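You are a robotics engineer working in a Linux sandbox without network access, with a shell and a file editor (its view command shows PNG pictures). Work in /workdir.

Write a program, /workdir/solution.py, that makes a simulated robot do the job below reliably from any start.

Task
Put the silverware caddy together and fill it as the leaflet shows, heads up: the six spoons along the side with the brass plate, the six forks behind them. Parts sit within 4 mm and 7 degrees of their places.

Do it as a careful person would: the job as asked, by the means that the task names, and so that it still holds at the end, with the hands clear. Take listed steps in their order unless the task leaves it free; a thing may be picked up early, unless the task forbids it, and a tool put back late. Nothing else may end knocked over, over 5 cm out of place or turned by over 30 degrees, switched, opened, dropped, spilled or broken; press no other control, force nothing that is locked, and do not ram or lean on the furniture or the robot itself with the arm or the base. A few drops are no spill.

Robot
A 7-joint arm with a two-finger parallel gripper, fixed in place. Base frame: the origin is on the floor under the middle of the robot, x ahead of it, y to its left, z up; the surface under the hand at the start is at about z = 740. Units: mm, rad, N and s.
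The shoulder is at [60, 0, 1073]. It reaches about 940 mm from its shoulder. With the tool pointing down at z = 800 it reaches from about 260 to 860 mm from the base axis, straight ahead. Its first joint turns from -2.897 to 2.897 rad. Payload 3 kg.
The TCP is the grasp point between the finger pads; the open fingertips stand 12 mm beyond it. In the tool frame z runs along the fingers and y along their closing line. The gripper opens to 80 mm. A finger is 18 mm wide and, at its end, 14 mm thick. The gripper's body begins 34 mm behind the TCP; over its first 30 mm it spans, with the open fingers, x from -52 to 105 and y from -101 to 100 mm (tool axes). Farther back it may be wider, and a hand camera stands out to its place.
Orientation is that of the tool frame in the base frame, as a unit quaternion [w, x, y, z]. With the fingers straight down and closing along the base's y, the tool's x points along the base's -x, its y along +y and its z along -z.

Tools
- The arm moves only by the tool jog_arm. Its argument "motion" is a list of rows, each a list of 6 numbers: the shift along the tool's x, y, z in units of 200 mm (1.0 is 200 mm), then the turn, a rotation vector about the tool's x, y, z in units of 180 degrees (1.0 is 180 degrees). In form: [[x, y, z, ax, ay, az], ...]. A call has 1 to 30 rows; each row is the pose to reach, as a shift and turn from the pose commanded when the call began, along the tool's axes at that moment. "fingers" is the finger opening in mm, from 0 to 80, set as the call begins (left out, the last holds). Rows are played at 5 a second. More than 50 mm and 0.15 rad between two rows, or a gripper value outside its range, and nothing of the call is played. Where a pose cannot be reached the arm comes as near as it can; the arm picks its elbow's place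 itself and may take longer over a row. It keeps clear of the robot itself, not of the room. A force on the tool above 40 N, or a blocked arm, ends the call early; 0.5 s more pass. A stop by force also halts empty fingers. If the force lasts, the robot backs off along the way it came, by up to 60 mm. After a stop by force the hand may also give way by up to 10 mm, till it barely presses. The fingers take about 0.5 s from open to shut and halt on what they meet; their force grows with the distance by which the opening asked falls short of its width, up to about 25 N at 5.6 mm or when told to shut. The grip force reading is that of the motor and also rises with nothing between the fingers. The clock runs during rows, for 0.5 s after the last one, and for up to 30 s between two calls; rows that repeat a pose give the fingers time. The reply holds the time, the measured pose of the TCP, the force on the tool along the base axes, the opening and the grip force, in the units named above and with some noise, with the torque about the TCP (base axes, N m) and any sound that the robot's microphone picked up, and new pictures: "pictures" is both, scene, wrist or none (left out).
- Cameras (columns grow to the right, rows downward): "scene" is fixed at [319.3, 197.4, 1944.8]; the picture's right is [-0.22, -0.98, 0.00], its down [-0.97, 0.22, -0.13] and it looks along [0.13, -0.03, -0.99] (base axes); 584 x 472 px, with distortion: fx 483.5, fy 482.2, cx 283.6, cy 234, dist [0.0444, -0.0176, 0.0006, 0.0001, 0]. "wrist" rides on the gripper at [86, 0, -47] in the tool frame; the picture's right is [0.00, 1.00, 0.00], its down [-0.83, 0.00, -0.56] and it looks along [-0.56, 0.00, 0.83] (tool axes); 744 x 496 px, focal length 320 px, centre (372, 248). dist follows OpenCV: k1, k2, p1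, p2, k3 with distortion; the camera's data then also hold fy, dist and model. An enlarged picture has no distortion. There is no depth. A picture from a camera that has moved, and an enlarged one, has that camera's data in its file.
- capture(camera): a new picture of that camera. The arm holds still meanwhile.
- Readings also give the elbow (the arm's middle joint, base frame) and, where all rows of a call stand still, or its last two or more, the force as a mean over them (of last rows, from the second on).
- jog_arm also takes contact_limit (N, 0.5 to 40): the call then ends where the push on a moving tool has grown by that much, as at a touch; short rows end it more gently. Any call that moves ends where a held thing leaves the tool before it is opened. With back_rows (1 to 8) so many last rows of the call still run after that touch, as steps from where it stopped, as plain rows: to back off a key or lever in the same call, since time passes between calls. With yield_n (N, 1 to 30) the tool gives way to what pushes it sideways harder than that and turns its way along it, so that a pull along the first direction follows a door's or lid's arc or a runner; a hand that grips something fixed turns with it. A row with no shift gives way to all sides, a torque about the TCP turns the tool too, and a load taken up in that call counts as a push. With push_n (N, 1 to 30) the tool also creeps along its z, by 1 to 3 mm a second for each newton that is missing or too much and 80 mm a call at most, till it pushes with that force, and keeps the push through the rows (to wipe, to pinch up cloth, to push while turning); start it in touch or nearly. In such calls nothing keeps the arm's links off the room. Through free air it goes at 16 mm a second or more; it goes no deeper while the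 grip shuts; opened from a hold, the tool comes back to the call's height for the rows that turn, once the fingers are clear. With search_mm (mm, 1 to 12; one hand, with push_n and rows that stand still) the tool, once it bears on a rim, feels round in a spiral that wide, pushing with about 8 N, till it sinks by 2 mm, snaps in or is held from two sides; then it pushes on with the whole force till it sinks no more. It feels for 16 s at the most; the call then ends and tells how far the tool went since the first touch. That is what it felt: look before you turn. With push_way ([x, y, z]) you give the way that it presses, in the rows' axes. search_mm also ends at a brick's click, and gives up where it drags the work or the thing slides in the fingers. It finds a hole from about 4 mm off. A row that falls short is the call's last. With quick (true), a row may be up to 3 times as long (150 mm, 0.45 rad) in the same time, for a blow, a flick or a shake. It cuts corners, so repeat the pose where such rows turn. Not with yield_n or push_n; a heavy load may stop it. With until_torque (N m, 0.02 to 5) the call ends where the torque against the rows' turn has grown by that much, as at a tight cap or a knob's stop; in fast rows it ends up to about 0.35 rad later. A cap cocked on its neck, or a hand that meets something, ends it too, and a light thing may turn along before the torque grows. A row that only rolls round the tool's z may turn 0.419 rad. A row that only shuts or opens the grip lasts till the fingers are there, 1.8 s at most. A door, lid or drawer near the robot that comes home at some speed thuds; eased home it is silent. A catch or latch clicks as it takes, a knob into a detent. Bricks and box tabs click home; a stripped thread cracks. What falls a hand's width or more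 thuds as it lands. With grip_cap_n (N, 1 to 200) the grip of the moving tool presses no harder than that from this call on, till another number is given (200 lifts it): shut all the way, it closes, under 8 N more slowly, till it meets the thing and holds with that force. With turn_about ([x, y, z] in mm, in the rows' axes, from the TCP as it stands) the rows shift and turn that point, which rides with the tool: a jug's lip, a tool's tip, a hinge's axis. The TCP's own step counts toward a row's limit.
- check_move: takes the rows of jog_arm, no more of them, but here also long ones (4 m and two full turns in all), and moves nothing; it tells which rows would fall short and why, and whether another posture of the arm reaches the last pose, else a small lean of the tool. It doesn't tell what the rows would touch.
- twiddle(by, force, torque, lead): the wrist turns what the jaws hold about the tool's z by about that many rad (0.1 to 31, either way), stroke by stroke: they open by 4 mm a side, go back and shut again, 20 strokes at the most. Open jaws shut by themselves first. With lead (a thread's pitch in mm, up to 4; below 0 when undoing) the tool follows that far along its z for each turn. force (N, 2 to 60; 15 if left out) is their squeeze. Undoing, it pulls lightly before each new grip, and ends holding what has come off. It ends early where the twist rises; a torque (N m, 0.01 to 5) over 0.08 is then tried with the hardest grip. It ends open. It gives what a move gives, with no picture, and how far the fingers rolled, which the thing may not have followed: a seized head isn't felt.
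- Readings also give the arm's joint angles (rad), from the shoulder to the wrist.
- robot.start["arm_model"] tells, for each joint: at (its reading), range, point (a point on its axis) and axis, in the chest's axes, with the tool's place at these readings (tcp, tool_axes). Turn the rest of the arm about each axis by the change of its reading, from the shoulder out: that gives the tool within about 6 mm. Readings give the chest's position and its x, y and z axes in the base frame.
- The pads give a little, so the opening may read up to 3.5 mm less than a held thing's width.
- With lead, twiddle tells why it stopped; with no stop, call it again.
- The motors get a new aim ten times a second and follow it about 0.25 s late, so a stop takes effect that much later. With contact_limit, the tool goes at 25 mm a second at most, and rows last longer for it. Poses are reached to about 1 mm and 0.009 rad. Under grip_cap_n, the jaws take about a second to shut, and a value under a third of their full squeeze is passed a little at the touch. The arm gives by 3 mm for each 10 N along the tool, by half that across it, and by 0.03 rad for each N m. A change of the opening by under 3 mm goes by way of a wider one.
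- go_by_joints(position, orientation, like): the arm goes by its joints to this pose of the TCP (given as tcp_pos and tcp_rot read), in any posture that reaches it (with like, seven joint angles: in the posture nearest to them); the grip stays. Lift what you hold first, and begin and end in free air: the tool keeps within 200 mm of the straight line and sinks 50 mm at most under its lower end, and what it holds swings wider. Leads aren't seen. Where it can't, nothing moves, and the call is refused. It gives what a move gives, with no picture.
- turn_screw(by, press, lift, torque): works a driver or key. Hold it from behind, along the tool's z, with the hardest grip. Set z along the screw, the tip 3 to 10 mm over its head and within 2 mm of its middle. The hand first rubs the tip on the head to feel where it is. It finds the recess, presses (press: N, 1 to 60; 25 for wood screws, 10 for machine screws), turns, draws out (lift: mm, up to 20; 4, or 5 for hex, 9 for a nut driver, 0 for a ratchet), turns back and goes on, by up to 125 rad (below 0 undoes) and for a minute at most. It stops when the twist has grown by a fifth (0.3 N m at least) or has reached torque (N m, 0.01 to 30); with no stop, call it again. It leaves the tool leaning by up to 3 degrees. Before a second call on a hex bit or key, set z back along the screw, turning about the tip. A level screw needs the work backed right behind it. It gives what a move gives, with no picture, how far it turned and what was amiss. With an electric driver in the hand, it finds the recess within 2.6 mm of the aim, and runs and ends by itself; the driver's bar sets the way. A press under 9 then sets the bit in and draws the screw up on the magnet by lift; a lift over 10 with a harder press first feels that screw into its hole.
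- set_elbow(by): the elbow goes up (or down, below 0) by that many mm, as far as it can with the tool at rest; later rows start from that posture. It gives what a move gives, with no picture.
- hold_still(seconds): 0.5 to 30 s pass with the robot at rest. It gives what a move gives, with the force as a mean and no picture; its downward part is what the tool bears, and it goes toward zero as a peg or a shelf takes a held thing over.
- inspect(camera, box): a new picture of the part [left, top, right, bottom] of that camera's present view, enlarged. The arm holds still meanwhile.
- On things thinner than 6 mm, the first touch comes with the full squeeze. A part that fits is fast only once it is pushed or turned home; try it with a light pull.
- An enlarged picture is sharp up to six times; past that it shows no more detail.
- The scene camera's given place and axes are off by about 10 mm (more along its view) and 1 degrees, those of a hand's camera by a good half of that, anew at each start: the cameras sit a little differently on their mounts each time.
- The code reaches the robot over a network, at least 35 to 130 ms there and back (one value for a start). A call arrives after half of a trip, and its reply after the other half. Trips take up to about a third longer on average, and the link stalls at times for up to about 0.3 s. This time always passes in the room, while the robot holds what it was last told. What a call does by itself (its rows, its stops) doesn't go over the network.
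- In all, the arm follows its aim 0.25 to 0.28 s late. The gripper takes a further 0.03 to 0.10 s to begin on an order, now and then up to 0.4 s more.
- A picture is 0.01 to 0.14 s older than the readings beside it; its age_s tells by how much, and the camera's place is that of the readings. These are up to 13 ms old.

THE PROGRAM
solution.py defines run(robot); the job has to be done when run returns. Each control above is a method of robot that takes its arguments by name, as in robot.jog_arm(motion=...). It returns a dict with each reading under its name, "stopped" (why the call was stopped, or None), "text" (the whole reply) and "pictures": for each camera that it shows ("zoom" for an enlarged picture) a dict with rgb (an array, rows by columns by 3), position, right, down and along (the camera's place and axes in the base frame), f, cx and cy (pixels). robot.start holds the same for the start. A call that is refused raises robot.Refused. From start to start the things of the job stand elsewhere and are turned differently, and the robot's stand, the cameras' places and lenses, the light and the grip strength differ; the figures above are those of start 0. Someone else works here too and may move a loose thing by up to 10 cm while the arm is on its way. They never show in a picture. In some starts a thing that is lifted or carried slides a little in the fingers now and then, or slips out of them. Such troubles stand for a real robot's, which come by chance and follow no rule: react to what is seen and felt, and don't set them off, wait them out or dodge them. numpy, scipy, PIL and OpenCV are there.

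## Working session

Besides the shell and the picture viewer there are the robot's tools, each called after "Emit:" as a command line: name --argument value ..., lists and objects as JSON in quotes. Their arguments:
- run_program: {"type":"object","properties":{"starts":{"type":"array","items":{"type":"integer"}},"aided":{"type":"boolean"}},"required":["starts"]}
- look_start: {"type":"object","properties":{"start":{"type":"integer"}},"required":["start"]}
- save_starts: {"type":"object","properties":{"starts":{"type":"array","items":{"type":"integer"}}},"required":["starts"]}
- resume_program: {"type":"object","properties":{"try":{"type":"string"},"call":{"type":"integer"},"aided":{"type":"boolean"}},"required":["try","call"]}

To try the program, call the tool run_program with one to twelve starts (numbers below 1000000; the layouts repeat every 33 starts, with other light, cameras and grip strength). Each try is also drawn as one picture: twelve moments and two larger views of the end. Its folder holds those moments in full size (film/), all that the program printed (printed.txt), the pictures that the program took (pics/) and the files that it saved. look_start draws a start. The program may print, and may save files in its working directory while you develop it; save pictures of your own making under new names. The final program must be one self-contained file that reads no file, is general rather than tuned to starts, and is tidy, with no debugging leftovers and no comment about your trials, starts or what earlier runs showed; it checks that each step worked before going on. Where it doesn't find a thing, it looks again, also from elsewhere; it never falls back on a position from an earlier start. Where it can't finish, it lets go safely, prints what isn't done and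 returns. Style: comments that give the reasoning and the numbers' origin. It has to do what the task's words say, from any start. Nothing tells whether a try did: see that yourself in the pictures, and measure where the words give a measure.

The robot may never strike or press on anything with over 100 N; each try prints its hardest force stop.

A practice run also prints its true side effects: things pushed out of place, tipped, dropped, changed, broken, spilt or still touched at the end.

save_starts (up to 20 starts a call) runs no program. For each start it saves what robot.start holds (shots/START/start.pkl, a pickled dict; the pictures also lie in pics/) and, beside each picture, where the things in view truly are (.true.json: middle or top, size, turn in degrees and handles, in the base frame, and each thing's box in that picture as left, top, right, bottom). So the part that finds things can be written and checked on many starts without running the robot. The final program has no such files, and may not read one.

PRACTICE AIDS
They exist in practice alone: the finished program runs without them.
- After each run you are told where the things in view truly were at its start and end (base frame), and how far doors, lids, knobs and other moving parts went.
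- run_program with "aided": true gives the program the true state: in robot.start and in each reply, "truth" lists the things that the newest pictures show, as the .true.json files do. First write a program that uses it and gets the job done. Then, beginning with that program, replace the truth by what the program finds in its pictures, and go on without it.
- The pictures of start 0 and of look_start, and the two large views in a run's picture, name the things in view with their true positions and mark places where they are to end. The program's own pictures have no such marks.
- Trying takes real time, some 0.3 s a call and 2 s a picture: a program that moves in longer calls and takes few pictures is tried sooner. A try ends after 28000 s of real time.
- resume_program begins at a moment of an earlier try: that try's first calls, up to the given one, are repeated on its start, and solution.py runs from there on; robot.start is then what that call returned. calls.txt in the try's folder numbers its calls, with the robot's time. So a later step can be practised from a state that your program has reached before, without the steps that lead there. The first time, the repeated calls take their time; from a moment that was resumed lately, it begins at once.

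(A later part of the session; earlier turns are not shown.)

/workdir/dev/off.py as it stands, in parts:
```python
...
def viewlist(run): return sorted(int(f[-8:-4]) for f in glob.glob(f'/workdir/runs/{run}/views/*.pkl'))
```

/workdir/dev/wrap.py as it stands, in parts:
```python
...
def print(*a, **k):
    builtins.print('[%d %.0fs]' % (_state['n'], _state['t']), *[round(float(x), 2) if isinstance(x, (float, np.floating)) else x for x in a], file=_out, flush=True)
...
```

```bash
cd /workdir; cat dev/build.sh dev/wrap.py dev/e9.py dev/off.py dev/show.py dev/t17.py dev/sim.py dev/lay.py; ls runs shots
```

```text
#!/bin/bash
# dev/build.sh [experiment.py]  : dev build;  dev/build.sh final : the clean program
cd /workdir
if [ "$1" = final ]; then cat src/*.py | grep -v '#DBG' > solution.py
else cat src/*.py dev/wrap.py ${1:-dev/main.py} > solution.py; fi
python3 -m py_compile solution.py && wc -l solution.py; rm -rf __pycache__


# ======== dev wrapper ========
import pickle, builtins, os, traceback, time as _time
np.set_printoptions(precision=2, suppress=True, linewidth=200)
_out = open('out.txt', 'w'); _state = {'n': 0, 't': 0}
def print(*a, **k):
    builtins.print('[%d %.0fs]' % (_state['n'], _state['t']), *[round(float(x), 2) if isinstance(x, (float, np.floating)) else x for x in a], file=_out, flush=True)
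class Proxy:
    def __init__(s, robot): s._r = robot; s.start = robot.start; s.Refused = robot.Refused; s.log = open('calls.log', 'w'); s.truth = None
    def __getattr__(s, name):
        f = getattr(s._r, name)
        def call(**kw):
            job = _state.get('job'); spy = job is not None and _state.get('spy') and job.held and name == 'jog_arm' and 'fingers' not in kw and len(kw['motion']) > 2
            if spy: kw['pictures'] = 'wrist'
            r = f(**kw); _state['n'] += 1; _state['t'] = r.get('time', _state['t'])
            if 'truth' in r: s.truth = r['truth']
            builtins.print(_state['n'], name, len(kw.get('motion', [])), {k: v for k, v in kw.items() if k != 'motion'}, '->', r.get('time'), r.get('tcp_pos'), r.get('tcp_rot'), 'F', r.get('mean force', r.get('contact_force')), 'T', r.get('torque'), 'w', r.get('width'), r.get('grip_force'), (r.get('stopped') or '')[:70], {k: v for k, v in r.items() if k not in _KNOWN} or '', file=s.log, flush=True)
            if spy and 'truth' in r:
                w, x, y, z = r['tcp_rot']; T = shift(*r['tcp_pos']); T[:3, :3] = Rotation.from_quat([x, y, z, w]).as_matrix(); t = Thing(job.held.kind, T @ job.held.pose)
                L = sorted(truth_near(s, t.kind, t.middle, 300), key=lambda e: norm(e[1] - t.middle))
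                if L: print('   spy', t.kind, 'off', (T[:3, :3].T @ (L[0][1] - t.middle)).round(0), 'tilt', L[0][3], round(angle_between(t.pose[:3, 2], UP)), 'yaw', L[0][2], round(heading(t.pose[:3, 0])), 'w', r['width'])
            return r
        return call
_KNOWN={'stopped','text','time','tcp_pos','tcp_rot','contact_force','mean force','torque','width','grip_force','joint angles','elbow',"joints allow a turn about the tool's z of",'chest position','chest axes','pictures','truth'}
_view = Bench.view
def _logged_view(self, picture):
    v = _view(self, picture)
    if picture is not self.arm.robot.start['pictures']['wrist']:
        os.makedirs('views', exist_ok=True)
        pickle.dump(dict(picture={k: picture[k] for k in ('f', 'cx', 'cy')}, png=cv2.imencode('.png', np.asarray(picture['rgb'])[..., ::-1])[1], tool=v.tool, opening=self.arm.opening, mount=self.mount, table=self.table,
                         things=[(t.kind, t.pose) for t in self.things()], load=[(t.kind, t.pose) for t in self.load()], truth=self.arm.robot.truth), open('views/%04d.pkl' % _state['n'], 'wb'))
    return v
Bench.view = _logged_view
def _pack(x):
    if isinstance(x, Thing): return ('THING', dict(x.__dict__))
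    if isinstance(x, list): return [_pack(y) for y in x]
    return x
def _unpack(x):
    if isinstance(x, tuple) and x and isinstance(x[0], str) and x[0] == 'THING':
        t = Thing.__new__(Thing); t.__dict__.update(x[1]); return t
    if isinstance(x, list): return [_unpack(y) for y in x]
    return x
def checkpoint(job):
    os.makedirs('state', exist_ok=True)
    d = {k: _pack(v) for k, v in job.__dict__.items() if k != 'arm'}
    pickle.dump((d, job.arm.aim, job.arm.shoulder, _state['n'], job.arm.robot.start['pictures']['wrist']), open('state/%04d.pkl' % _state['n'], 'wb')); print('checkpoint')
def restore(cls, robot, path):
    d, aim, shoulder, n, pic = pickle.load(open(path, 'rb'))
    robot.start = dict(robot.start); robot.start.setdefault('arm_model', {'point': [0, [60, 0, 0]]}); robot.start['pictures'] = {'wrist': pic}
    job = cls(robot); job.__dict__.update({k: _unpack(v) for k, v in d.items()}); job.arm.aim = aim; job.arm.shoulder = shoulder; _state['n'] = n
    return job
def truth_near(robot, name, point, radius=120):
    t = robot.truth or []; t = t['things'] if isinstance(t, dict) else t
    return [(x['name'].split()[-1], x['centre'], x['yaw'], x['tilt']) for x in t if name in x['name'] and norm(np.array(x['centre']) - point) < radius]
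def run(robot):
    robot=Proxy(robot); b=Job(robot); _state.update(job=b,spy=True)
    def attempt(f,*a):
        for k in range(3):
            try: f(*a); return True
            except Trouble as e:
                print('TROUBLE',a,e); b.look(); b.recover(); b.look(); b.staged=None
    try:
        b.calibrate(); yaw=heading(b.base.pose[:3,0])
        for p in PLACES[:4]:
            if not attempt({'end':b.fit_end,'rail':b.fit_rail}[p[0]],p): return
        holes=[p for p in PLACES[4:] if abs(p[1])>100]
        hole=max(holes,key=lambda h:b.staging('spoon',h,handle_grip(90))[0]-b.arm.radius(carry(b.base.pose,[*h[1:],0]))/100); print('hole',hole)
        def piece(p):
            b.stand_up(p,hole); t=b.caddy()[-1]
            if LOOKS:
                b.look(); b.look_at(carry(t.pose,[0,0,130]),150.,heading(t.pose[:3,1])+50,35,5)
            b.move_over(p); b.look(); t=b.caddy()[-1]
            print('truth',truth_near(robot,p[0],t.middle,30),t.middle,yaw,b.arm.reading['elbow'])
        for p in ORDER(hole):
            if not attempt(piece,p): break
        for yw in (-30,0,30): b.look_at(carry(b.base.pose,[0,0,100]),220.,b.arm.bearing(b.base.middle)+yw,40,12)
    except Exception: print(traceback.format_exc())
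LOOKS=True
ORDER=lambda hole:[p for p in PLACES[4:] if p!=hole and p[0]=='spoon'][:3]+[p for p in PLACES[4:] if p!=hole and p[0]=='fork'][:1]
# offline helpers: loads the source parts into one namespace
import glob,pickle,sys,time
import numpy as np
for f in sorted(glob.glob('/workdir/src/*.py')): exec(compile(open(f).read(),f,'exec'))
np.set_printoptions(precision=2,suppress=True,linewidth=170)
def tpose(r):
    w,x,y,z=r['tcp_rot']; T=shift(*r['tcp_pos']); T[:3,:3]=Rotation.from_quat([x,y,z,w]).as_matrix(); return T
def loadlog(run): return pickle.load(open(f'/workdir/runs/{run}/log.pkl','rb'))
def wviews(L,mount=None): return [View(r['pictures']['wrist'],tpose(r),r['width'],NOMINAL_MOUNT if mount is None else mount,740) for r in L if 'tcp_pos' in r and 'wrist' in r.get('pictures',{})]
def alltruth(L):
    d={}
    for r in L:
        t=r.get('truth',[]); t=t['things'] if isinstance(t,dict) else t
        for x in t: d[(x['name'],tuple(x['centre']))]=x
    return list(d.values())
def draw(view,things,scale=1,label=None):
    im=cv2.resize(np.clip(view.rgb,0,255).astype(np.uint8),None,fx=scale,fy=scale,interpolation=cv2.INTER_CUBIC)
    for t in things:
        P=[contour(view,s,t.pose)[0] for s in t.shape.solids]+[carry(t.pose,t.shape.rims[:,0])]
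        col={'fork':(0,255,255),'spoon':(255,0,255)}.get(t.kind,(255,255,0))
        for p in view.project(np.vstack(P)):
            if abs(p).max()<3000: cv2.circle(im,tuple(int(round(v*16)) for v in (p+.5)*scale-.5),8,col,-1,cv2.LINE_AA,4)
    if label: cv2.putText(im,label,(4,14),0,.5,(0,255,0),1)
    return im
def sheet(ims,cols,name='/workdir/dev/m.png',scale=1):
    h=max(i.shape[0] for i in ims); w=max(i.shape[1] for i in ims)
    W=np.zeros((h*((len(ims)+cols-1)//cols),w*cols,3),np.uint8)
    for k,i in enumerate(ims): W[(k//cols)*h:(k//cols)*h+i.shape[0],(k%cols)*w:(k%cols)*w+i.shape[1]]=i
    cv2.imwrite(name,cv2.resize(W,None,fx=scale,fy=scale,interpolation=cv2.INTER_AREA)[...,::-1])
def loadview(run,n):
    d=pickle.load(open(f'/workdir/runs/{run}/views/{int(n):04d}.pkl','rb'))
    v=View(dict(d['picture'],rgb=cv2.imdecode(d['png'],1)[...,::-1]),d['tool'],d['opening'],d['mount'],d['table'])
    v.things=[Thing(*t) for t in d['things']]; v.load=[Thing(*t) for t in d['load']]; v.truth=d['truth']; v.n=int(n); return v
def viewlist(run): return sorted(int(f[-8:-4]) for f in glob.glob(f'/workdir/runs/{run}/views/*.pkl'))
# show.py run cols scale n1 n2 ... (prefix n with ~ for no overlay)
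exec(open('/workdir/dev/off.py').read())
run=sys.argv[1]; ims=[]
for a in sys.argv[4:]:
    if ':' in a: run,a=a.split(':')
    v=loadview(run,a.lstrip('~')); ims.append(draw(v,[] if a[0]=='~' else v.things+v.load,label=run+' '+a))
sheet(ims,int(sys.argv[2]),scale=float(sys.argv[3]))
exec(open('/workdir/dev/off.py').read())
def tr(v,k,p):
    t=v.truth or []; t=t['things'] if isinstance(t,dict) else t
    return [((v.tool[:3,:3].T@(np.array(x['centre'])-p)).round(0).tolist(),x['tilt']) for x in t if k in x['name'] and norm(np.array(x['centre'])-p)<25]
for run in sys.argv[2:]:
  for n in viewlist(run):
    v=loadview(run,n)
    if not v.load or v.load[0].kind[0] not in sys.argv[1]: continue
    o=[]; t0=time.time()
    for close,reaches in ((False,(4,3,2)),(True,(4,3,2)),(True,(14,10,6,4,3,2))):
            t=Thing(v.load[0].kind,v.load[0].pose); sh,c=fit([v],t,(3,.6,3,2,5,.5),v.tool,v.things,reaches=reaches,close=close)
            ch=inverse(v.tool)@t.pose@inverse(v.load[0].pose)@v.tool
            o.append('%.2f/%3d %5.1f %5.1f %5.1f r%5.1f %5.1f'%(sh,c,*(v.tool[:3,:3].T@(t.pose-v.load[0].pose)[:3,3]),*rotation_vector(ch)[:2]))
    print(run[1:3]+run[9:],n,t.kind[0],'L' if is_level(v.tool) else 'V',' | '.join(o[1:] if t.kind in CUTLERY else o),tr(v,v.load[0].kind,v.load[0].middle))
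__name__='x'
exec(open('/workdir/dev/lay.py').read())
_p=print
for S in map(int,sys.argv[1:]):
    j=layout(S); out=[]; t0=time.time()
    print=lambda *a:None
    for place in PLACES[:4]:
        k=place[0]; t=[t for t in j.loose if t.kind==k][0]; j.loose.remove(t); j.fitted.append(place)
        if k=='end': j.holders.append(Thing('holder',t.pose))
        else: j.vacated.append(t)
    holes=[p for p in PLACES[4:] if abs(p[1])>100]
    ms=[j.staging('spoon',h,handle_grip(90)) for h in holes]; out.append(str([(round(m,1),round(heading(s[:3,0]))) for m,s in ms]))
    hole=max(holes,key=lambda h:j.staging('spoon',h,handle_grip(90))[0]-j.arm.radius(carry(j.base.pose,[*h[1:],0]))/100)
    for place in [p for p in PLACES[4:] if p!=hole]+[hole]:
        k=place[0]; point=carry(j.base.pose,seat_of(place)[:3,3]); th=[t for t in j.loose if t.kind==k]
        if th:
            t=min(th,key=lambda t:(j.lifting_grip(t) is None,norm(t.middle-point))); g=j.lifting_grip(t); o=k[0]
            if g is None:
                def fake(piece,grip,*a): raise KeyError(grip[2,3])
                j.grasp=fake
                try: j.bring_near(t)
                except KeyError as e: o+='>%.0f'%e.args[0]
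                except Trouble: o+='FAIL'
                g=handle_grip(90)
            j.loose.remove(t); j.vacated.append(t)
        else: o='-'
        m,s=j.staging(k,hole,g)
        hg=[min(j.arm.slack(raised(j.base.pose@q@h,r)) if j.arm.reaches(j.base.pose@q@h,-99) else -999 for q in (s,seat_of(place)) for r in (0,91)) for h in head_grips(k)]
        out.append(o+':%.0f/%.0f/%.0f'%(m,heading(s[:3,0]),max(hg))); j.fitted.append(place)
    _p(S,'%.0fs'%(time.time()-t0),' '.join(out))
exec(open('/workdir/dev/off.py').read())
import json
class Fake:
    def __init__(s,st): s.start=st
def layout(S):
    st=pickle.load(open(f'/workdir/shots/{S}/start.pkl','rb')); T={}
    for f in glob.glob(f'/workdir/shots/{S}/**/*.true.json',recursive=True):
        t=json.load(open(f)); t=t['things'] if isinstance(t,dict) else t
        for x in t: T[(x['name'],tuple(x['centre']))]=x
    j=Job(Fake(st))
    for x in T.values():
        k=x['name'].split()[-1]; c=np.array(x['centre'],float)
        if k=='base': j.base=Thing(k,shift(*c+[0,0,13])@turn(z=x['yaw']))
        elif k=='end': j.loose.append(Thing(k,shift(*c-[0,0,52])@turn(z=x['yaw'])))
        elif k=='rail': j.loose.append(Thing(k,shift(*c-[0,0,6])@turn(z=x['yaw'])))
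        elif k in CUTLERY: j.loose.append(Thing(k,lying_pose(np.append(c[:2],747.5)-direction(x['yaw']+90)*(95 if k=='fork' else 92.5),x['yaw']+90)))
    return j
if __name__=='__main__' and len(sys.argv)==1:
    ims=[]
    for S in range(12):
        j=layout(S); a=j.arm; b=a.bearing(j.base.middle); K=inverse(shift(*a.shoulder)@turn(z=b))
        im=np.full((270,500,3),255,np.uint8); P=lambda p:tuple((np.array([250,400])-carry(K,p)[[1,0]]*0.38).astype(int).tolist())
        for r in (747,790,853): cv2.circle(im,(250,400),int(r*.38),(200,200,200))
        for t in j.things():
            for s in t.shape.solids: cv2.fillConvexPoly(im,cv2.convexHull(np.array([P(p) for p in carry(t.pose,s.corners)])),{'fork':(0,150,150),'spoon':(200,0,200),'base':(60,60,60),'end':(0,150,0),'rail':(200,150,50)}[t.kind])
        cv2.putText(im,str(S),(4,14),0,.5,(255,0,0)); ims.append(im)
        print(S,[sum(t.kind==k for t in j.loose) for k in ('end','rail','fork','spoon')],'base r %.0f yaw %.0f'%(a.radius(j.base.middle),wrap(heading(j.base.pose[:3,1])-b)),'handle r',sorted(int(a.radius(carry(t.pose,[0,0,20]))) for t in j.loose if t.kind in CUTLERY)[-3:],'shoulder z %.0f'%a.shoulder[2])
    sheet(ims,3)
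runs:
002_start1
003_start0
004_start0
005_start0
006_start0
007_start0
007_start11
007_start41
007_start6
007_start7
007_start9
008_start0
009_start0
009_start11
009_start2
010_start0
010_start11
010_start6
011_start0
012_start0
012_start33
013_start1
013_start4
014_start1
014_start11
014_start2
015_start1
015_start3
016_start1
016_start3
017_start1
018_start1
019_start1
019_start11
019_start2
020_start1
020_start11
020_start2
021_start1
021_start11
021_start2
021_start6

shots:
0
1
10
11
2
3
4
5
6
7
8
9
```

View /workdir/runs/021_start1/film.png

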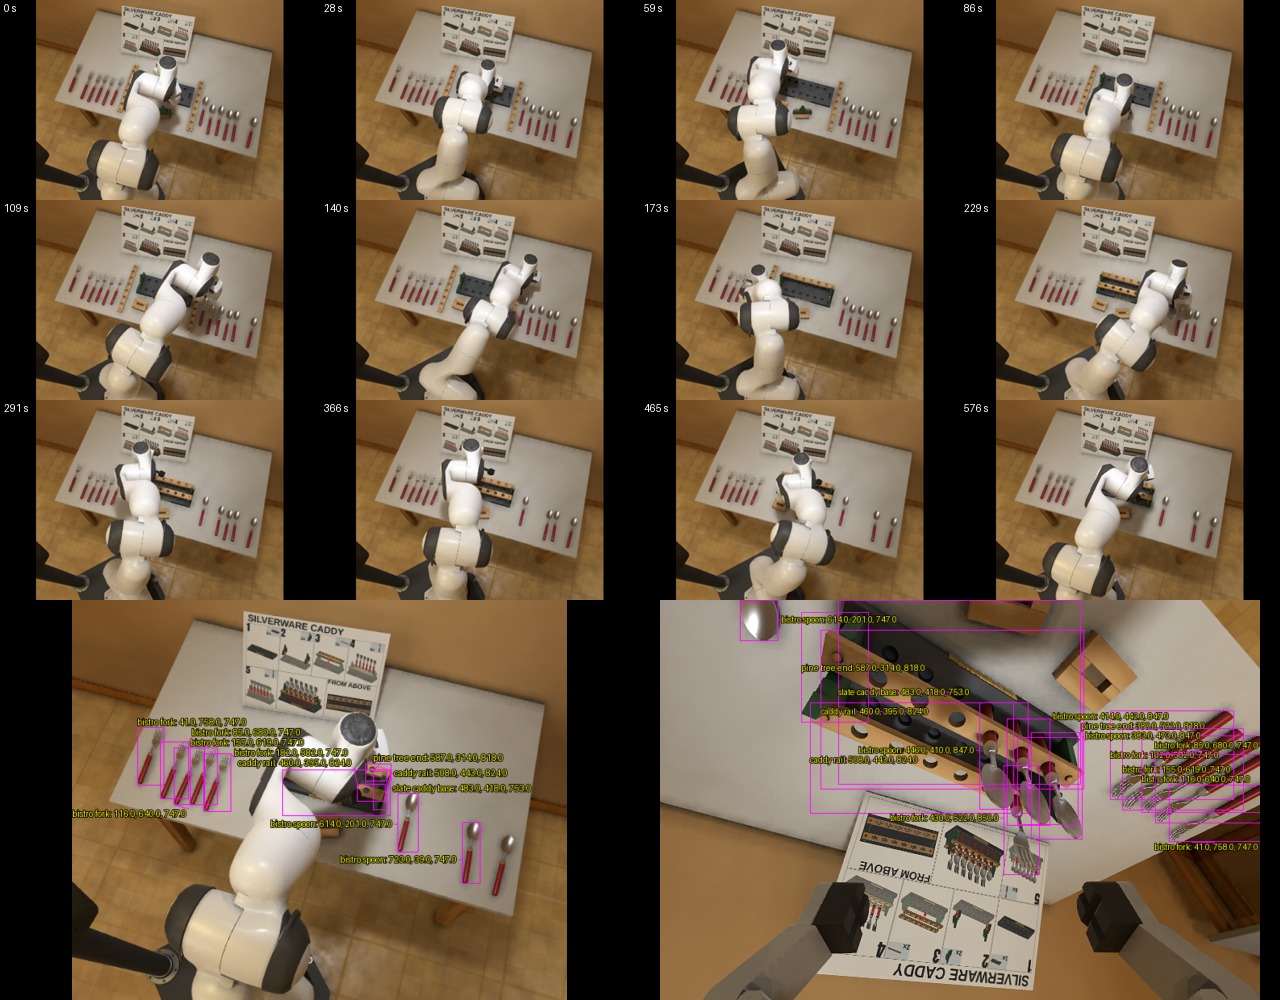

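```bash
cd /workdir; cat runs/021_start1/out.txt | cut -c1-220 | tail -90; ls runs/021_start1
```

```text
[78 197s] hole ('spoon', 110.0, -34.0)
[79 203s] stand spoon [623.27 138.5  747.8 ] [ 0.   -7.38 90.  ] 14.74 24.0
[81 214s] last look spoon (np.float64(0.7792207792207793), 77) [-1.06 -0.47  0.  ]
[86 220s] grasp spoon 14.2 [-0.38  0.39  0.19]
[87 221s]    spy spoon off [-0.  0.  1.] tilt 90 90 yaw -43.0 -43 w 14.2
[88 229s]    spy spoon off [0. 0. 3.] tilt 58 59 yaw 149.0 149 w 14.1
[89 235s]    spy spoon off [ 1. -0.  3.] tilt 1 0 yaw -20.0 -21 w 14.1
[90 236s] held 0.81 27 [ 0.44 -0.16  2.12] [0.03 1.31 0.01] [ 0.99 -0.18  4.12]
[90 236s] track 0.66 0.84 222 [ 0.57 -0.52  0.  ] -0.8
[91 238s]    spy spoon off [-1. -0.  1.] tilt 0 0 yaw -21.0 -21 w 14.1
[94 246s]    spy spoon off [-1. -0.  1.] tilt 1 0 yaw -20.0 -20 w 14.1
[94 246s] stop spoon 3.78 [0.1  0.09 3.61] [-0.14, 0.13, 0.01]
[100 263s] last look spoon (np.float64(0.4), 20) [ 0.03 -1.32  0.  ]
[104 270s] grasp spoon 7.4 [0.12 0.26 0.08]
[104 270s] pinch 104.02 [0.0, 0.1, 0.1] [-0.06, 0.05, 0.04] [  -5.   19.   38.  124.  -15.   39. -117.]
[105 273s]    spy spoon off [-0. -1. -1.] tilt 1 0 yaw -20.0 -20 w 7.6
[106 276s]    spy spoon off [-0. -1. -1.] tilt 2 0 yaw -44.0 -44 w 7.6
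[106 276s] held 0.69 78 [-1.09  0.08  0.3 ] [ 1.23  0.31 -0.03] [-0.2  -3.44  0.53]
[106 276s] track 0.18 0.93 75 [0.71 0.74 0.  ] -0.42
[110 285s]    spy spoon off [-0. -1. -1.] tilt 1 0 yaw -44.0 -45 w 7.6
[110 285s] stop spoon 1 [-0.67 -0.63  9.62] [-0.02, 0.07, -0.01]
[111 288s]    spy spoon off [-0. -1. -0.] tilt 1 1 yaw -45.0 -45 w 7.6
[111 288s] search [-0.17  0.77  0.12]
[114 291s] truth [('spoon', [383.0, 473.0, 847.0], -45.0, 0)] [381.86 472.45 846.59] -44.99 [179.8, 84.6, 1365.8]
[115 296s] stand spoon [662.25 107.37 747.8 ] [ 0.   -7.38 90.  ] 14.67 24.0
[117 307s] last look spoon (np.float64(0.8701298701298701), 77) [-0.93  0.01  0.  ]
[120 311s] grasp spoon 13.8 [ 0.62 -0.43  1.54]
[121 313s]    spy spoon off [-0. -0. -0.] tilt 90 90 yaw -45.0 -45 w 13.8
[122 320s]    spy spoon off [ 0.  0. -0.] tilt 59 59 yaw 147.0 147 w 13.8
[123 326s]    spy spoon off [-0. -1. -0.] tilt 0 0 yaw -21.0 -21 w 13.8
[124 327s] held 0.78 27 [-0.51 -0.11 -0.59] [0.06 0.33 0.09] [-0.37 -0.28 -0.09]
[124 327s] track 0.77 0.48 190 [3.24 2.94 0.  ] 1.91
[125 329s]    spy spoon off [1. 0. 1.] tilt 0 0 yaw -21.0 -21 w 13.8
[127 336s]    spy spoon off [1. 0. 0.] tilt 1 0 yaw -21.0 -21 w 13.8
[127 336s] stop spoon 4.02 [-0.14 -0.64  3.84] [-0.05, 0.04, 0.0]
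[133 353s] last look spoon (np.float64(0.23809523809523808), 21) [ 0.69 -1.87 -0.  ]
[136 359s] grasp spoon 7.5 [ 0.32 -0.28  0.22]
[136 359s] pinch 104.46 [0.5, -0.1, -0.9] [-0.06, 0.03, -0.01] [  -9.   20.   42.  124.  -17.   39. -114.]
[137 362s]    spy spoon off [-1. -1. -0.] tilt 2 0 yaw -21.0 -21 w 7.7
[138 366s]    spy spoon off [ 0. -1.  2.] tilt 2 0 yaw -45.0 -45 w 7.7
[138 366s] held 0.72 78 [-2.08 -0.51  2.67] [ 1.26  0.66 -0.02] [-0.17 -4.14  2.89]
[138 366s] track 0.98 1.0 97 [-0.65  0.29  0.  ] 0.05
[140 373s]    spy spoon off [-0.  0.  2.] tilt 0 0 yaw -45.0 -45 w 7.3
[140 373s] stop spoon 1 [0.79 0.38 2.78] [-0.13, 0.1, 0.01]
[143 377s] truth [('spoon', [414.0, 442.0, 847.0], -45.0, 0)] [413.05 441.41 846.59] -44.99 [183.5, 62.4, 1367.6]
[144 382s] stand spoon [688.77  64.04 747.8 ] [ 0.   -7.38 90.  ] 14.67 24.0
[146 392s] last look spoon (np.float64(0.8571428571428571), 77) [-1.4  -0.39  0.  ]
[151 399s] grasp spoon 14.1 [ 0.68 -0.92 -0.3 ]
[152 400s]    spy spoon off [-1. -0.  0.] tilt 90 90 yaw -47.0 -47 w 14.1
[153 407s]    spy spoon off [0. 0. 0.] tilt 59 59 yaw 148.0 148 w 14.1
[154 414s]    spy spoon off [ 0. -1.  1.] tilt 0 0 yaw -22.0 -21 w 14.1
[155 415s] held 0.85 27 [0.08 0.03 0.03] [-0.01 -0.16 -0.02] [ 0.01  0.06 -0.21]
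[155 415s] track 0.8 0.49 186 [3.12 3.22 0.  ] 1.84
[156 417s]    spy spoon off [ 1.  0. -0.] tilt 0 0 yaw -22.0 -21 w 14.1
[160 425s]    spy spoon off [ 0.  0. -0.] tilt 0 0 yaw -22.0 -21 w 14.1
[160 425s] stop spoon 4.82 [ 0.11 -1.    3.9 ] [-0.02, 0.0, 0.02]
[166 443s] last look spoon (np.float64(0.35), 20) [-1.12 -1.69  0.  ]
[171 451s] grasp spoon 7.9 [-0.91  0.7  -0.15]
[171 451s] pinch 104.46 [-1.0, -0.7, -0.8] [0.03, 0.02, -0.01] [ -19.   24.   53.  123.  -26.   41. -109.]
[172 454s]    spy spoon off [ 0. -0. -0.] tilt 1 0 yaw -21.0 -21 w 7.9
[173 458s]    spy spoon off [-0. -1. -1.] tilt 2 0 yaw -45.0 -45 w 7.9
[173 458s] held 0.69 78 [-1.31  0.05  0.83] [ 1.01  0.56 -0.  ] [ 0.28 -2.85  1.03]
[173 458s] track 0.93 0.95 119 [ 0.23 -0.54  0.  ] -0.56
[175 465s]    spy spoon off [-0. -0. -0.] tilt 0 0 yaw -45.0 -45 w 7.9
[175 465s] stop spoon 1 [ 1.11 -0.14  0.15] [-0.11, 0.08, 0.02]
[178 469s] truth [('spoon', [446.0, 410.0, 847.0], -45.0, 0)] [444.24 410.38 846.59] -44.99 [204.2, 35.0, 1364.3]
[179 472s] stand fork [227.61 557.43 747.8 ] [ 0.   -7.38 90.  ] 14.67 24.0
[181 482s] last look fork (np.float64(0.9090909090909091), 77) [-1.4  -0.17  0.  ]
[185 488s] grasp fork 14.1 [-0.73 -0.84  0.14]
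[186 489s]    spy fork off [-0.  0.  1.] tilt 90 90 yaw -47.0 -46 w 14.1
[187 500s]    spy fork off [-1.  0.  0.] tilt 60 60 yaw 169.0 170 w 14.1
[188 507s]    spy fork off [-0. -0.  0.] tilt 5 5 yaw -11.0 -11 w 14.1
[189 509s]    spy fork off [-0. -0.  0.] tilt 1 0 yaw -21.0 -21 w 14.1
[189 509s] held 0.86 28 [-0.72 -0.22 -0.52] [0.1  0.28 0.15] [-0.61 -0.49 -0.09]
[189 509s] track 0.64 0.47 188 [3.58 2.32 0.  ] 2.1
[190 511s]    spy fork off [-0.  0.  0.] tilt 1 0 yaw -21.0 -21 w 14.1
[193 519s]    spy fork off [ 0. -0.  0.] tilt 0 0 yaw -21.0 -21 w 14.1
[193 519s] stop fork 2.7 [ 0.1   0.22 10.53] [-0.03, 0.0, 0.0]
[194 522s]    spy fork off [0. 1. 1.] tilt 1 0 yaw -21.0 -21 w 14.1
[194 522s] search [ 0.2  -0.98  0.33]
[200 540s] last look fork (np.float64(0.2), 20) [-2.72 -1.19  0.  ]
[203 546s] grasp fork 3.2 [-1.06 -0.06 -0.39]
[203 546s] pinch 104.46 [-0.5, 0.0, 0.1] [-0.08, 0.04, -0.04] [   7.   15.   26.  129.    1.   29. -129.]
[204 549s]    spy fork off [-0.  0. -1.] tilt 1 0 yaw -21.0 -21 w 3.2
[205 552s]    spy fork off [-0. -0. -1.] tilt 1 0 yaw -45.0 -45 w 3.2
[205 552s] held 0.73 78 [-1.15  0.19  1.46] [ 0.03  0.25 -0.03] [-0.43  0.09  1.48]
[205 552s] track 0.89 0.86 78 [ 0.05 -0.73  0.  ] -0.1
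[211 563s]    spy fork off [-0.  1. -0.] tilt 1 0 yaw -45.0 -45 w 3.2
[211 563s] stop fork 1 [-0.13  0.35  0.49] [-0.02, 0.02, -0.02]
[214 567s] truth [('fork', [430.0, 522.0, 850.0], -45.0, 0)] [429.83 520.65 849.3 ] -44.99 [192.4, 107.6, 1349.4]
calls.log
calls.txt
film
film.png
out.txt
pics
printed.txt
solution.py
views
```

```bash
cd /workdir; grep -h "confirm" runs/0{19,20,21}_*/out.txt | cut -c1-120; grep "last look \(end\|rail\)" runs/0{19,20,21}_*/out.txt | cut -c6-140; grep -h "stop \(end\|rail\)" runs/02*/out.txt | cut -c1-100; grep TROUBLE runs/0{19,20,21}_*/out.txt | cut -c1-200
```

```text
[26 94s] confirm ('end', -147.0, 0.0) 0.75 105 [ 0.14 -0.45  0.  ]
[38 126s] confirm ('end', 147.0, 0.0) 0.86 105 [-0.22 -0.05  0.  ]
[54 165s] confirm ('rail', 0.0, 34.0) 0.85 380 [ 0.82 -0.68  0.  ]
[70 206s] confirm ('rail', 0.0, -34.0) 0.91 402 [0.44 0.34 0.  ]
[31 91s] confirm ('end', -147.0, 0.0) 0.95 118 [ 0.22 -0.58  0.  ]
[43 122s] confirm ('end', 147.0, 0.0) 0.88 69 [-0.28  0.59  0.  ]
[56 158s] confirm ('rail', 0.0, 34.0) 0.82 402 [-0.18  0.03  0.  ]
[70 196s] confirm ('rail', 0.0, -34.0) 0.9 379 [-0.47 -0.37  0.  ]
[29 86s] confirm ('end', -147.0, 0.0) 0.8 105 [ 0.06 -0.27  0.  ]
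[43 119s] confirm ('end', 147.0, 0.0) 0.71 101 [0.14 0.68 0.  ]
[57 156s] confirm ('rail', 0.0, 34.0) 0.9 382 [0.58 0.61 0.  ]
[69 192s] confirm ('rail', 0.0, -34.0) 0.93 402 [-0.4   0.26  0.  ]
[28 80s] confirm ('end', -147.0, 0.0) 0.73 106 [0.24 0.16 0.  ]
[41 113s] confirm ('end', 147.0, 0.0) 0.87 106 [-0.05  0.01  0.  ]
[53 149s] confirm ('rail', 0.0, 34.0) 0.85 377 [ 0.03 -0.54  0.  ]
[69 188s] confirm ('rail', 0.0, -34.0) 0.89 402 [-0.82  0.2   0.  ]
[29 91s] confirm ('end', -147.0, 0.0) 0.98 119 [0.89 0.24 0.  ]
[25 84s] confirm ('end', -147.0, 0.0) 0.82 105 [-0.69  0.38  0.  ]
[37 116s] confirm ('end', 147.0, 0.0) 0.69 101 [0.48 0.05 0.  ]
[29 76s] confirm ('end', -147.0, 0.0) 0.75 105 [0.4  0.71 0.  ]
[41 107s] confirm ('end', 147.0, 0.0) 0.84 106 [ 0.31 -0.73  0.  ]
[65 163s] confirm ('rail', 0.0, 34.0) 0.85 384 [1.27 0.16 0.  ]
[78 197s] confirm ('rail', 0.0, -34.0) 0.93 402 [-0.22 -0.79  0.  ]
[28 81s] confirm ('end', -147.0, 0.0) 0.98 118 [ 0.26 -0.27  0.  ]
[43 113s] confirm ('end', 147.0, 0.0) 0.85 68 [-0.11  0.19  0.  ]
[58 149s] confirm ('rail', 0.0, 34.0) 0.83 402 [ 0.91 -0.5   0.  ]
[71 182s] confirm ('rail', 0.0, -34.0) 0.86 379 [ 0.99 -1.14  0.  ]
[25 76s] confirm ('end', -147.0, 0.0) 0.77 105 [0.2  0.27 0.  ]
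[38 107s] confirm ('end', 147.0, 0.0) 0.69 100 [ 0.18 -0.62  0.  ]
[50 139s] confirm ('rail', 0.0, 34.0) 0.9 381 [0.23 0.25 0.  ]
[62 172s] confirm ('rail', 0.0, -34.0) 0.93 402 [0.97 0.07 0.  ]
021_start1/out.txt:[13 46s] last look end (np.float64(0.9583333333333334), 72) [-0.11  0.52  0.  ]
021_start1/out.txt:[31 86s] last look end (np.float64(0.9295774647887324), 71) [-0.94 -0.61 -0.  ]
021_start1/out.txt:[43 116s] last look rail (np.float64(0.5016077170418006), 311) [0.35 1.73 0.  ]
021_start1/out.txt:[54 139s] last look rail (np.float64(0.9019607843137255), 204) [ 0.23 -0.73  0.  ]
021_start1/out.txt:[67 173s] last look rail (np.float64(0.9423076923076923), 312) [-0.24  0.01  0.  ]
021_start11/out.txt:[15 57s] last look end (np.float64(0.9324324324324325), 74) [-1.44 -0.45  0.  ]
021_start11/out.txt:[30 91s] last look end (np.float64(0.918918918918919), 74) [-0.91 -0.06 -0.  ]
021_start11/out.txt:[45 123s] last look rail (np.float64(0.9797297297297297), 296) [-0.69 -0.21  0.  ]
021_start11/out.txt:[60 158s] last look rail (np.float64(0.9919354838709677), 248) [-0.48 -0.12  0.  ]
021_start2/out.txt:[15 55s] last look end (np.float64(0.9459459459459459), 74) [-0.93  0.68  0.  ]
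021_start2/out.txt:[27 85s] last look end (np.float64(0.972972972972973), 74) [-0.35  0.37 -0.  ]
021_start2/out.txt:[40 116s] last look rail (np.float64(0.9937106918238994), 318) [ 0.51 -0.04  0.  ]
021_start2/out.txt:[52 148s] last look rail (np.float64(0.9935691318327974), 311) [0.11 0.25 0.  ]
021_start6/out.txt:[14 48s] last look end (np.float64(0.8648648648648649), 74) [ 0.42 -0.22  0.  ]
021_start6/out.txt:[28 83s] last look end (np.float64(0.972972972972973), 74) [-0.57 -0.84  0.  ]
021_start6/out.txt:[42 118s] last look end (np.float64(0.8783783783783784), 74) [-0.44 -1.21 -0.  ]
[25 74s] stop end [-0.1   0.51 -0.5 ] [0.02, -0.04, 0.0]
[38 108s] stop end [-0.1   0.29 -0.3 ] [0.01, -0.01, 0.02]
[50 141s] stop rail [ 0.23 -0.23  0.  ] [-0.02, 0.02, 0.03]
[66 180s] stop rail [-0.47  0.24 -0.48] [0.08, 0.12, 0.04]
[26 85s] stop end [ 1.24  0.24 -0.4 ] [-0.08, 0.02, 0.02]
[22 79s] stop end [ 0.35  0.36 -0.2 ] [-0.01, -0.04, 0.02]
[34 110s] stop end [ 0.72 -0.14 -0.3 ] [0.0, -0.06, -0.01]
[25 65s] stop end -5.0 [ 0.72 -0.87 15.5 ] [-0.09, 0.05, 0.01]
[38 102s] stop end -5.0 [ 0.18 -0.04 -0.6 ] [0.02, 0.02, -0.03]
[62 156s] stop rail -5.0 [1.38 0.22 0.2 ] [-0.02, 0.02, -0.03]
[75 190s] stop rail -5.0 [ 0.09 -0.48 -0.  ] [-0.12, -0.19, -0.19]
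[25 76s] stop end -5.0 [ 0.08 -0.06 -0.3 ] [-0.02, 0.02, 0.01]
[40 108s] stop end -5.0 [-0.21  0.4  -0.5 ] [0.02, -0.01, -0.01]
[55 141s] stop rail -5.0 [0.1  0.32 0.  ] [-0.03, -0.02, 0.01]
[68 175s] stop rail -5.0 [ 0.33 -0.51  0.01] [0.06, 0.15, 0.05]
[22 71s] stop end -5.0 [-0.15  0.07 -0.3 ] [-0.04, -0.08, 0.03]
[35 102s] stop end -5.0 [ 0.43 -0.54 -0.6 ] [-0.02, -0.05, 0.0]
[47 132s] stop rail -5.0 [0.55 0.18 0.  ] [-0.11, -0.09, -0.04]
[59 164s] stop rail -5.0 [ 0.4   0.82 -0.48] [0.09, 0.06, -0.06]
runs/019_start1/out.txt:[79 251s] TROUBLE ('fork', -110.0, 34.0) the fork is not in the hand as it was taken
runs/019_start1/out.txt:[96 316s] TROUBLE ('fork', -110.0, 34.0) the fork is not in the hand as it was taken
runs/019_start11/out.txt:[80 237s] TROUBLE ('fork', -66.0, 34.0) the fork is not in the hand as it was taken
runs/019_start11/out.txt:[98 297s] TROUBLE ('fork', -66.0, 34.0) the fork is not in the hand as it was taken
runs/019_start2/out.txt:[77 225s] TROUBLE ('fork', -110.0, 34.0) the fork is not in the hand as it was taken
runs/019_start2/out.txt:[92 272s] TROUBLE ('fork', -110.0, 34.0) the fork is not in the hand as it was taken
runs/020_start1/out.txt:[82 232s] TROUBLE ('fork', -110.0, 34.0) the fork does not go into the hole
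runs/020_start1/out.txt:[136 386s] TROUBLE ('fork', -66.0, 34.0) the fork does not go into the hole
runs/020_start1/out.txt:[286 800s] TROUBLE ('fork', 110.0, 34.0) the fork does not go into the hole
runs/020_start1/out.txt:[306 865s] TROUBLE ('fork', 110.0, 34.0) the fork does not go into the hole
runs/021_start1/out.txt:[47 121s] TROUBLE (('rail', 0.0, 34.0),) the move was stopped in row 1: the force on the tool passed its limit at 40 N (the readings are from after the stop)
runs/021_start11/out.txt:[135 394s] TROUBLE (('spoon', -66.0, -34.0),) the spoon stops 74 mm short of its seat
runs/021_start11/out.txt:[147 421s] TROUBLE (('spoon', -66.0, -34.0),) the spoon is not where it was
runs/021_start11/out.txt:[165 482s] TROUBLE (('spoon', -66.0, -34.0),) the spoon stops 19 mm short of its seat
runs/021_start6/out.txt:[19 60s] TROUBLE (('end', -147.0, 0.0),) the end is not in the hand as it was taken
runs/021_start6/out.txt:[33 95s] TROUBLE (('end', -147.0, 0.0),) the end is not in the hand as it was taken
runs/021_start6/out.txt:[51 134s] TROUBLE (('end', -147.0, 0.0),) the end is not in the hand as it was taken
```

```bash
cd /workdir; python3 - <<'E'
exec(open('dev/off.py').read())
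print(viewlist('021_start1'))
E
head -50 runs/021_start1/out.txt | cut -c1-150
```

```text
[1, 2, 3, 4, 5, 6, 11, 12, 13, 19, 29, 30, 31, 36, 41, 42, 43, 48, 51, 52, 53, 54, 59, 65, 66, 67, 72, 78, 79, 81, 90, 97, 99, 100, 106, 114, 115, 117, 124, 130, 132, 133, 138, 143, 144, 146, 155, 163, 165, 166, 173, 178, 179, 181, 189, 197, 199, 200, 205, 214, 215, 216, 217]
[6 22s] calib 0.86 0.79 [483.37 417.61 766.  ] 135.01
[6 22s] brass [np.float64(0.9659353494644165), np.float64(0.13743960857391357)]
[9 31s] table 0.3
[12 39s] choose 4.83 [ 0.  0. 90.] 71.06 -13.53
[13 46s] last look end (np.float64(0.9583333333333334), 72) [-0.11  0.52  0.  ]
[17 53s] grasp end 11.8 [ 0.26 -0.46  0.4 ]
[18 55s]    spy end off [-0.  0. -0.] tilt 0 0 yaw -50.0 130 w 11.8
[19 59s]    spy end off [-0. -0.  0.] tilt 0 0 yaw -135.0 45 w 11.8
[19 59s] held 0.85 65 [ 0.6  -0.68 -0.11] [ 0.03 -0.55 -0.05] [-0.27 -0.74 -0.11]
[19 59s] track 0.47 0.99 368 [-1.44 -1.37  0.  ] -0.62
[20 60s]    spy end off [-0.  0. -0.] tilt 0 0 yaw -136.0 44 w 11.8
[25 65s]    spy end off [-0.  1. -0.] tilt 0 0 yaw -136.0 45 w 11.8
[25 65s] stop end -5.0 [ 0.72 -0.87 15.5 ] [-0.09, 0.05, 0.01]
[26 71s]    spy end off [ 0. -0. -0.] tilt 1 1 yaw -135.0 45 w 11.8
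[26 71s] search [-1.08  2.33 -0.6 ]
[29 76s] confirm ('end', -147.0, 0.0) 0.75 105 [0.4  0.71 0.  ]
[30 79s] choose 4.81 [ 0.  0. 90.] -69.51 13.7
[31 86s] last look end (np.float64(0.9295774647887324), 71) [-0.94 -0.61 -0.  ]
[34 92s] grasp end 11.8 [ 0.7  -0.89  0.8 ]
[35 94s]    spy end off [ 1.  0. -0.] tilt 0 0 yaw -28.0 152 w 11.8
[36 98s]    spy end off [1. 0. 0.] tilt 0 0 yaw 44.0 -136 w 11.8
[36 98s] held 0.88 66 [ 1.15 -0.58  0.81] [ 0.04 -0.45 -0.01] [ 0.43 -0.65  0.81]
[36 98s] track 0.27 0.97 386 [1.3 1.5 0. ] 0.69
[37 99s]    spy end off [-0. -0.  1.] tilt 0 0 yaw 45.0 -135 w 11.8
[38 102s]    spy end off [ 0.  0. -0.] tilt 0 0 yaw 45.0 -135 w 11.8
[38 102s] stop end -5.0 [ 0.18 -0.04 -0.6 ] [0.02, 0.02, -0.03]
[41 107s] confirm ('end', 147.0, 0.0) 0.84 106 [ 0.31 -0.73  0.  ]
[42 109s] choose 3.75 [-55.    0.   13.5] 21.85 95.41
[43 116s] last look rail (np.float64(0.5016077170418006), 311) [0.35 1.73 0.  ]
[47 121s] TROUBLE (('rail', 0.0, 34.0),) the move was stopped in row 1: the force on the tool passed its limit at 40 N (the readings are from after th
[53 132s] choose 3.33 [77.   0.  13.5] 16.25 83.42
[54 139s] last look rail (np.float64(0.9019607843137255), 204) [ 0.23 -0.73  0.  ]
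[57 144s] grasp rail 29.2 [-0.    0.02 -0.3 ]
[58 145s]    spy rail off [-0.  0.  1.] tilt 0 0 yaw 46.0 46 w 29.2
[59 150s]    spy rail off [ 0. -0.  1.] tilt 0 0 yaw 135.0 135 w 29.2
[59 150s] held 0.93 144 [ 0.03 -0.49  0.5 ] [ 0.2  -0.38 -0.02] [-0.06 -0.56  1.01]
[59 150s] track 0.98 1.0 87 [0.44 0.39 0.  ] -0.05
[62 156s]    spy rail off [-0.  0.  1.] tilt 0 0 yaw 135.0 135 w 29.2
[62 156s] stop rail -5.0 [1.38 0.22 0.2 ] [-0.02, 0.02, -0.03]
[65 163s] confirm ('rail', 0.0, 34.0) 0.85 384 [1.27 0.16 0.  ]
[66 166s] choose 3.66 [-55.    0.   13.5] -23.29 96.06
[67 173s] last look rail (np.float64(0.9423076923076923), 312) [-0.24  0.01  0.  ]
[70 178s] grasp rail 29.0 [ 0.21 -0.72 -1.2 ]
[71 179s]    spy rail off [-0.  0.  0.] tilt 0 0 yaw 45.0 45 w 29.0
[72 185s]    spy rail off [ 0. -1. -0.] tilt 0 0 yaw 135.0 135 w 29.0
[72 185s] held 0.85 133 [ 0.04 -0.55  0.39] [ 0.11 -0.6   0.09] [-0.08 -0.66 -0.18]
[72 185s] track 0.69 0.98 56 [-0.13  0.48  0.  ] 0.47
[75 190s]    spy rail off [-1. -0.  0.] tilt 0 0 yaw 135.0 135 w 29.0
[75 190s] stop rail -5.0 [ 0.09 -0.48 -0.  ] [-0.12, -0.19, -0.19]
[78 197s] confirm ('rail', 0.0, -34.0) 0.93 402 [-0.22 -0.79  0.  ]
```

```bash
cd /workdir; sed -n 43,52p runs/021_start1/calls.log | cut -c1-330; python3 dev/show.py 021_start1 3 0.6 42 43 48 81 90 100 106 114 132
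```

```text
43 jog_arm 13 {'fingers': 42.0, 'grip_cap_n': 200.0, 'pictures': 'wrist'} -> 116.1 [554.1, 212.2, 792.7] [0.0, -0.383, 0.924, 0.0] F [0.14, 0.03, -0.28] T [0.03, 0.01, 0.01] w 41.9 0.1  
44 jog_arm 3 {} -> 117.4 [553.1, 212.9, 770.8] [0.0, -0.383, 0.924, 0.001] F [0.7, -0.4, -0.7] T [-0.01, -0.03, 0.01] w 41.9 0.2  
45 jog_arm 1 {} -> 118.2 [554.3, 212.4, 769.7] [0.0, -0.383, 0.924, 0.001] F [0.2, 0.0, -0.2] T [-0.03, 0.01, 0.01] w 41.9 0.0  
46 jog_arm 6 {'contact_limit': 3.0} -> 120.1 [554.6, 212.2, 752.4] [0.0, -0.383, 0.924, 0.0] F [-0.3, 0.7, 2.2] T [0.03, 0.01, -0.01] w 41.9 0.3  
47 jog_arm 3 {'fingers': 0.0, 'grip_cap_n': 200.0} -> 121.1 [554.6, 212.2, 752.4] [0.0, -0.384, 0.923, 0.0] F [0.04, -0.57, 3.58] T [-0.01, 0.05, 0.02] w 29.0 37.0 stopped in row 1: the force on the tool passed its limit at 40 N (the  {'stops so far': '1, the hardest at 40 N', 'stopped in row 1': 'the force on the tool passed it
48 jog_arm 1 {'pictures': 'wrist'} -> 122.0 [554.8, 212.3, 752.4] [0.0, -0.383, 0.924, 0.0] F [-0.07, 0.31, 0.26] T [-0.03, 0.02, -0.03] w 29.0 36.3  {'stops so far': '1, the hardest at 40 N'}
49 jog_arm 3 {'fingers': 37.0, 'grip_cap_n': 200.0} -> 123.5 [554.7, 212.3, 752.4] [0.0, -0.383, 0.924, 0.0] F [0.02, -0.01, 0.01] T [0.03, -0.01, 0.03] w 37.2 0.1  {'stops so far': '1, the hardest at 40 N'}
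50 jog_arm 3 {} -> 124.8 [554.4, 212.0, 791.8] [0.0, -0.383, 0.924, 0.0] F [0.2, -0.6, 0.8] T [0.04, 0.01, 0.01] w 37.2 0.0  {'stops so far': '1, the hardest at 40 N'}
51 jog_arm 1 {'pictures': 'wrist'} -> 125.7 [554.6, 212.2, 791.9] [0.0, -0.383, 0.924, 0.0] F [0.01, -0.05, 0.25] T [0.02, 0.03, 0.03] w 37.2 0.1  {'stops so far': '1, the hardest at 40 N'}
52 jog_arm 13 {'fingers': 80.0, 'grip_cap_n': 200.0, 'pictures': 'wrist'} -> 129.0 [551.2, 239.2, 1034.0] [-0.027, -0.221, 0.975, -0.007] F [-0.02, -0.14, -0.36] T [0.0, 0.05, -0.01] w 80.2 0.1  {'stops so far': '1, the hardest at 40 N'}
```

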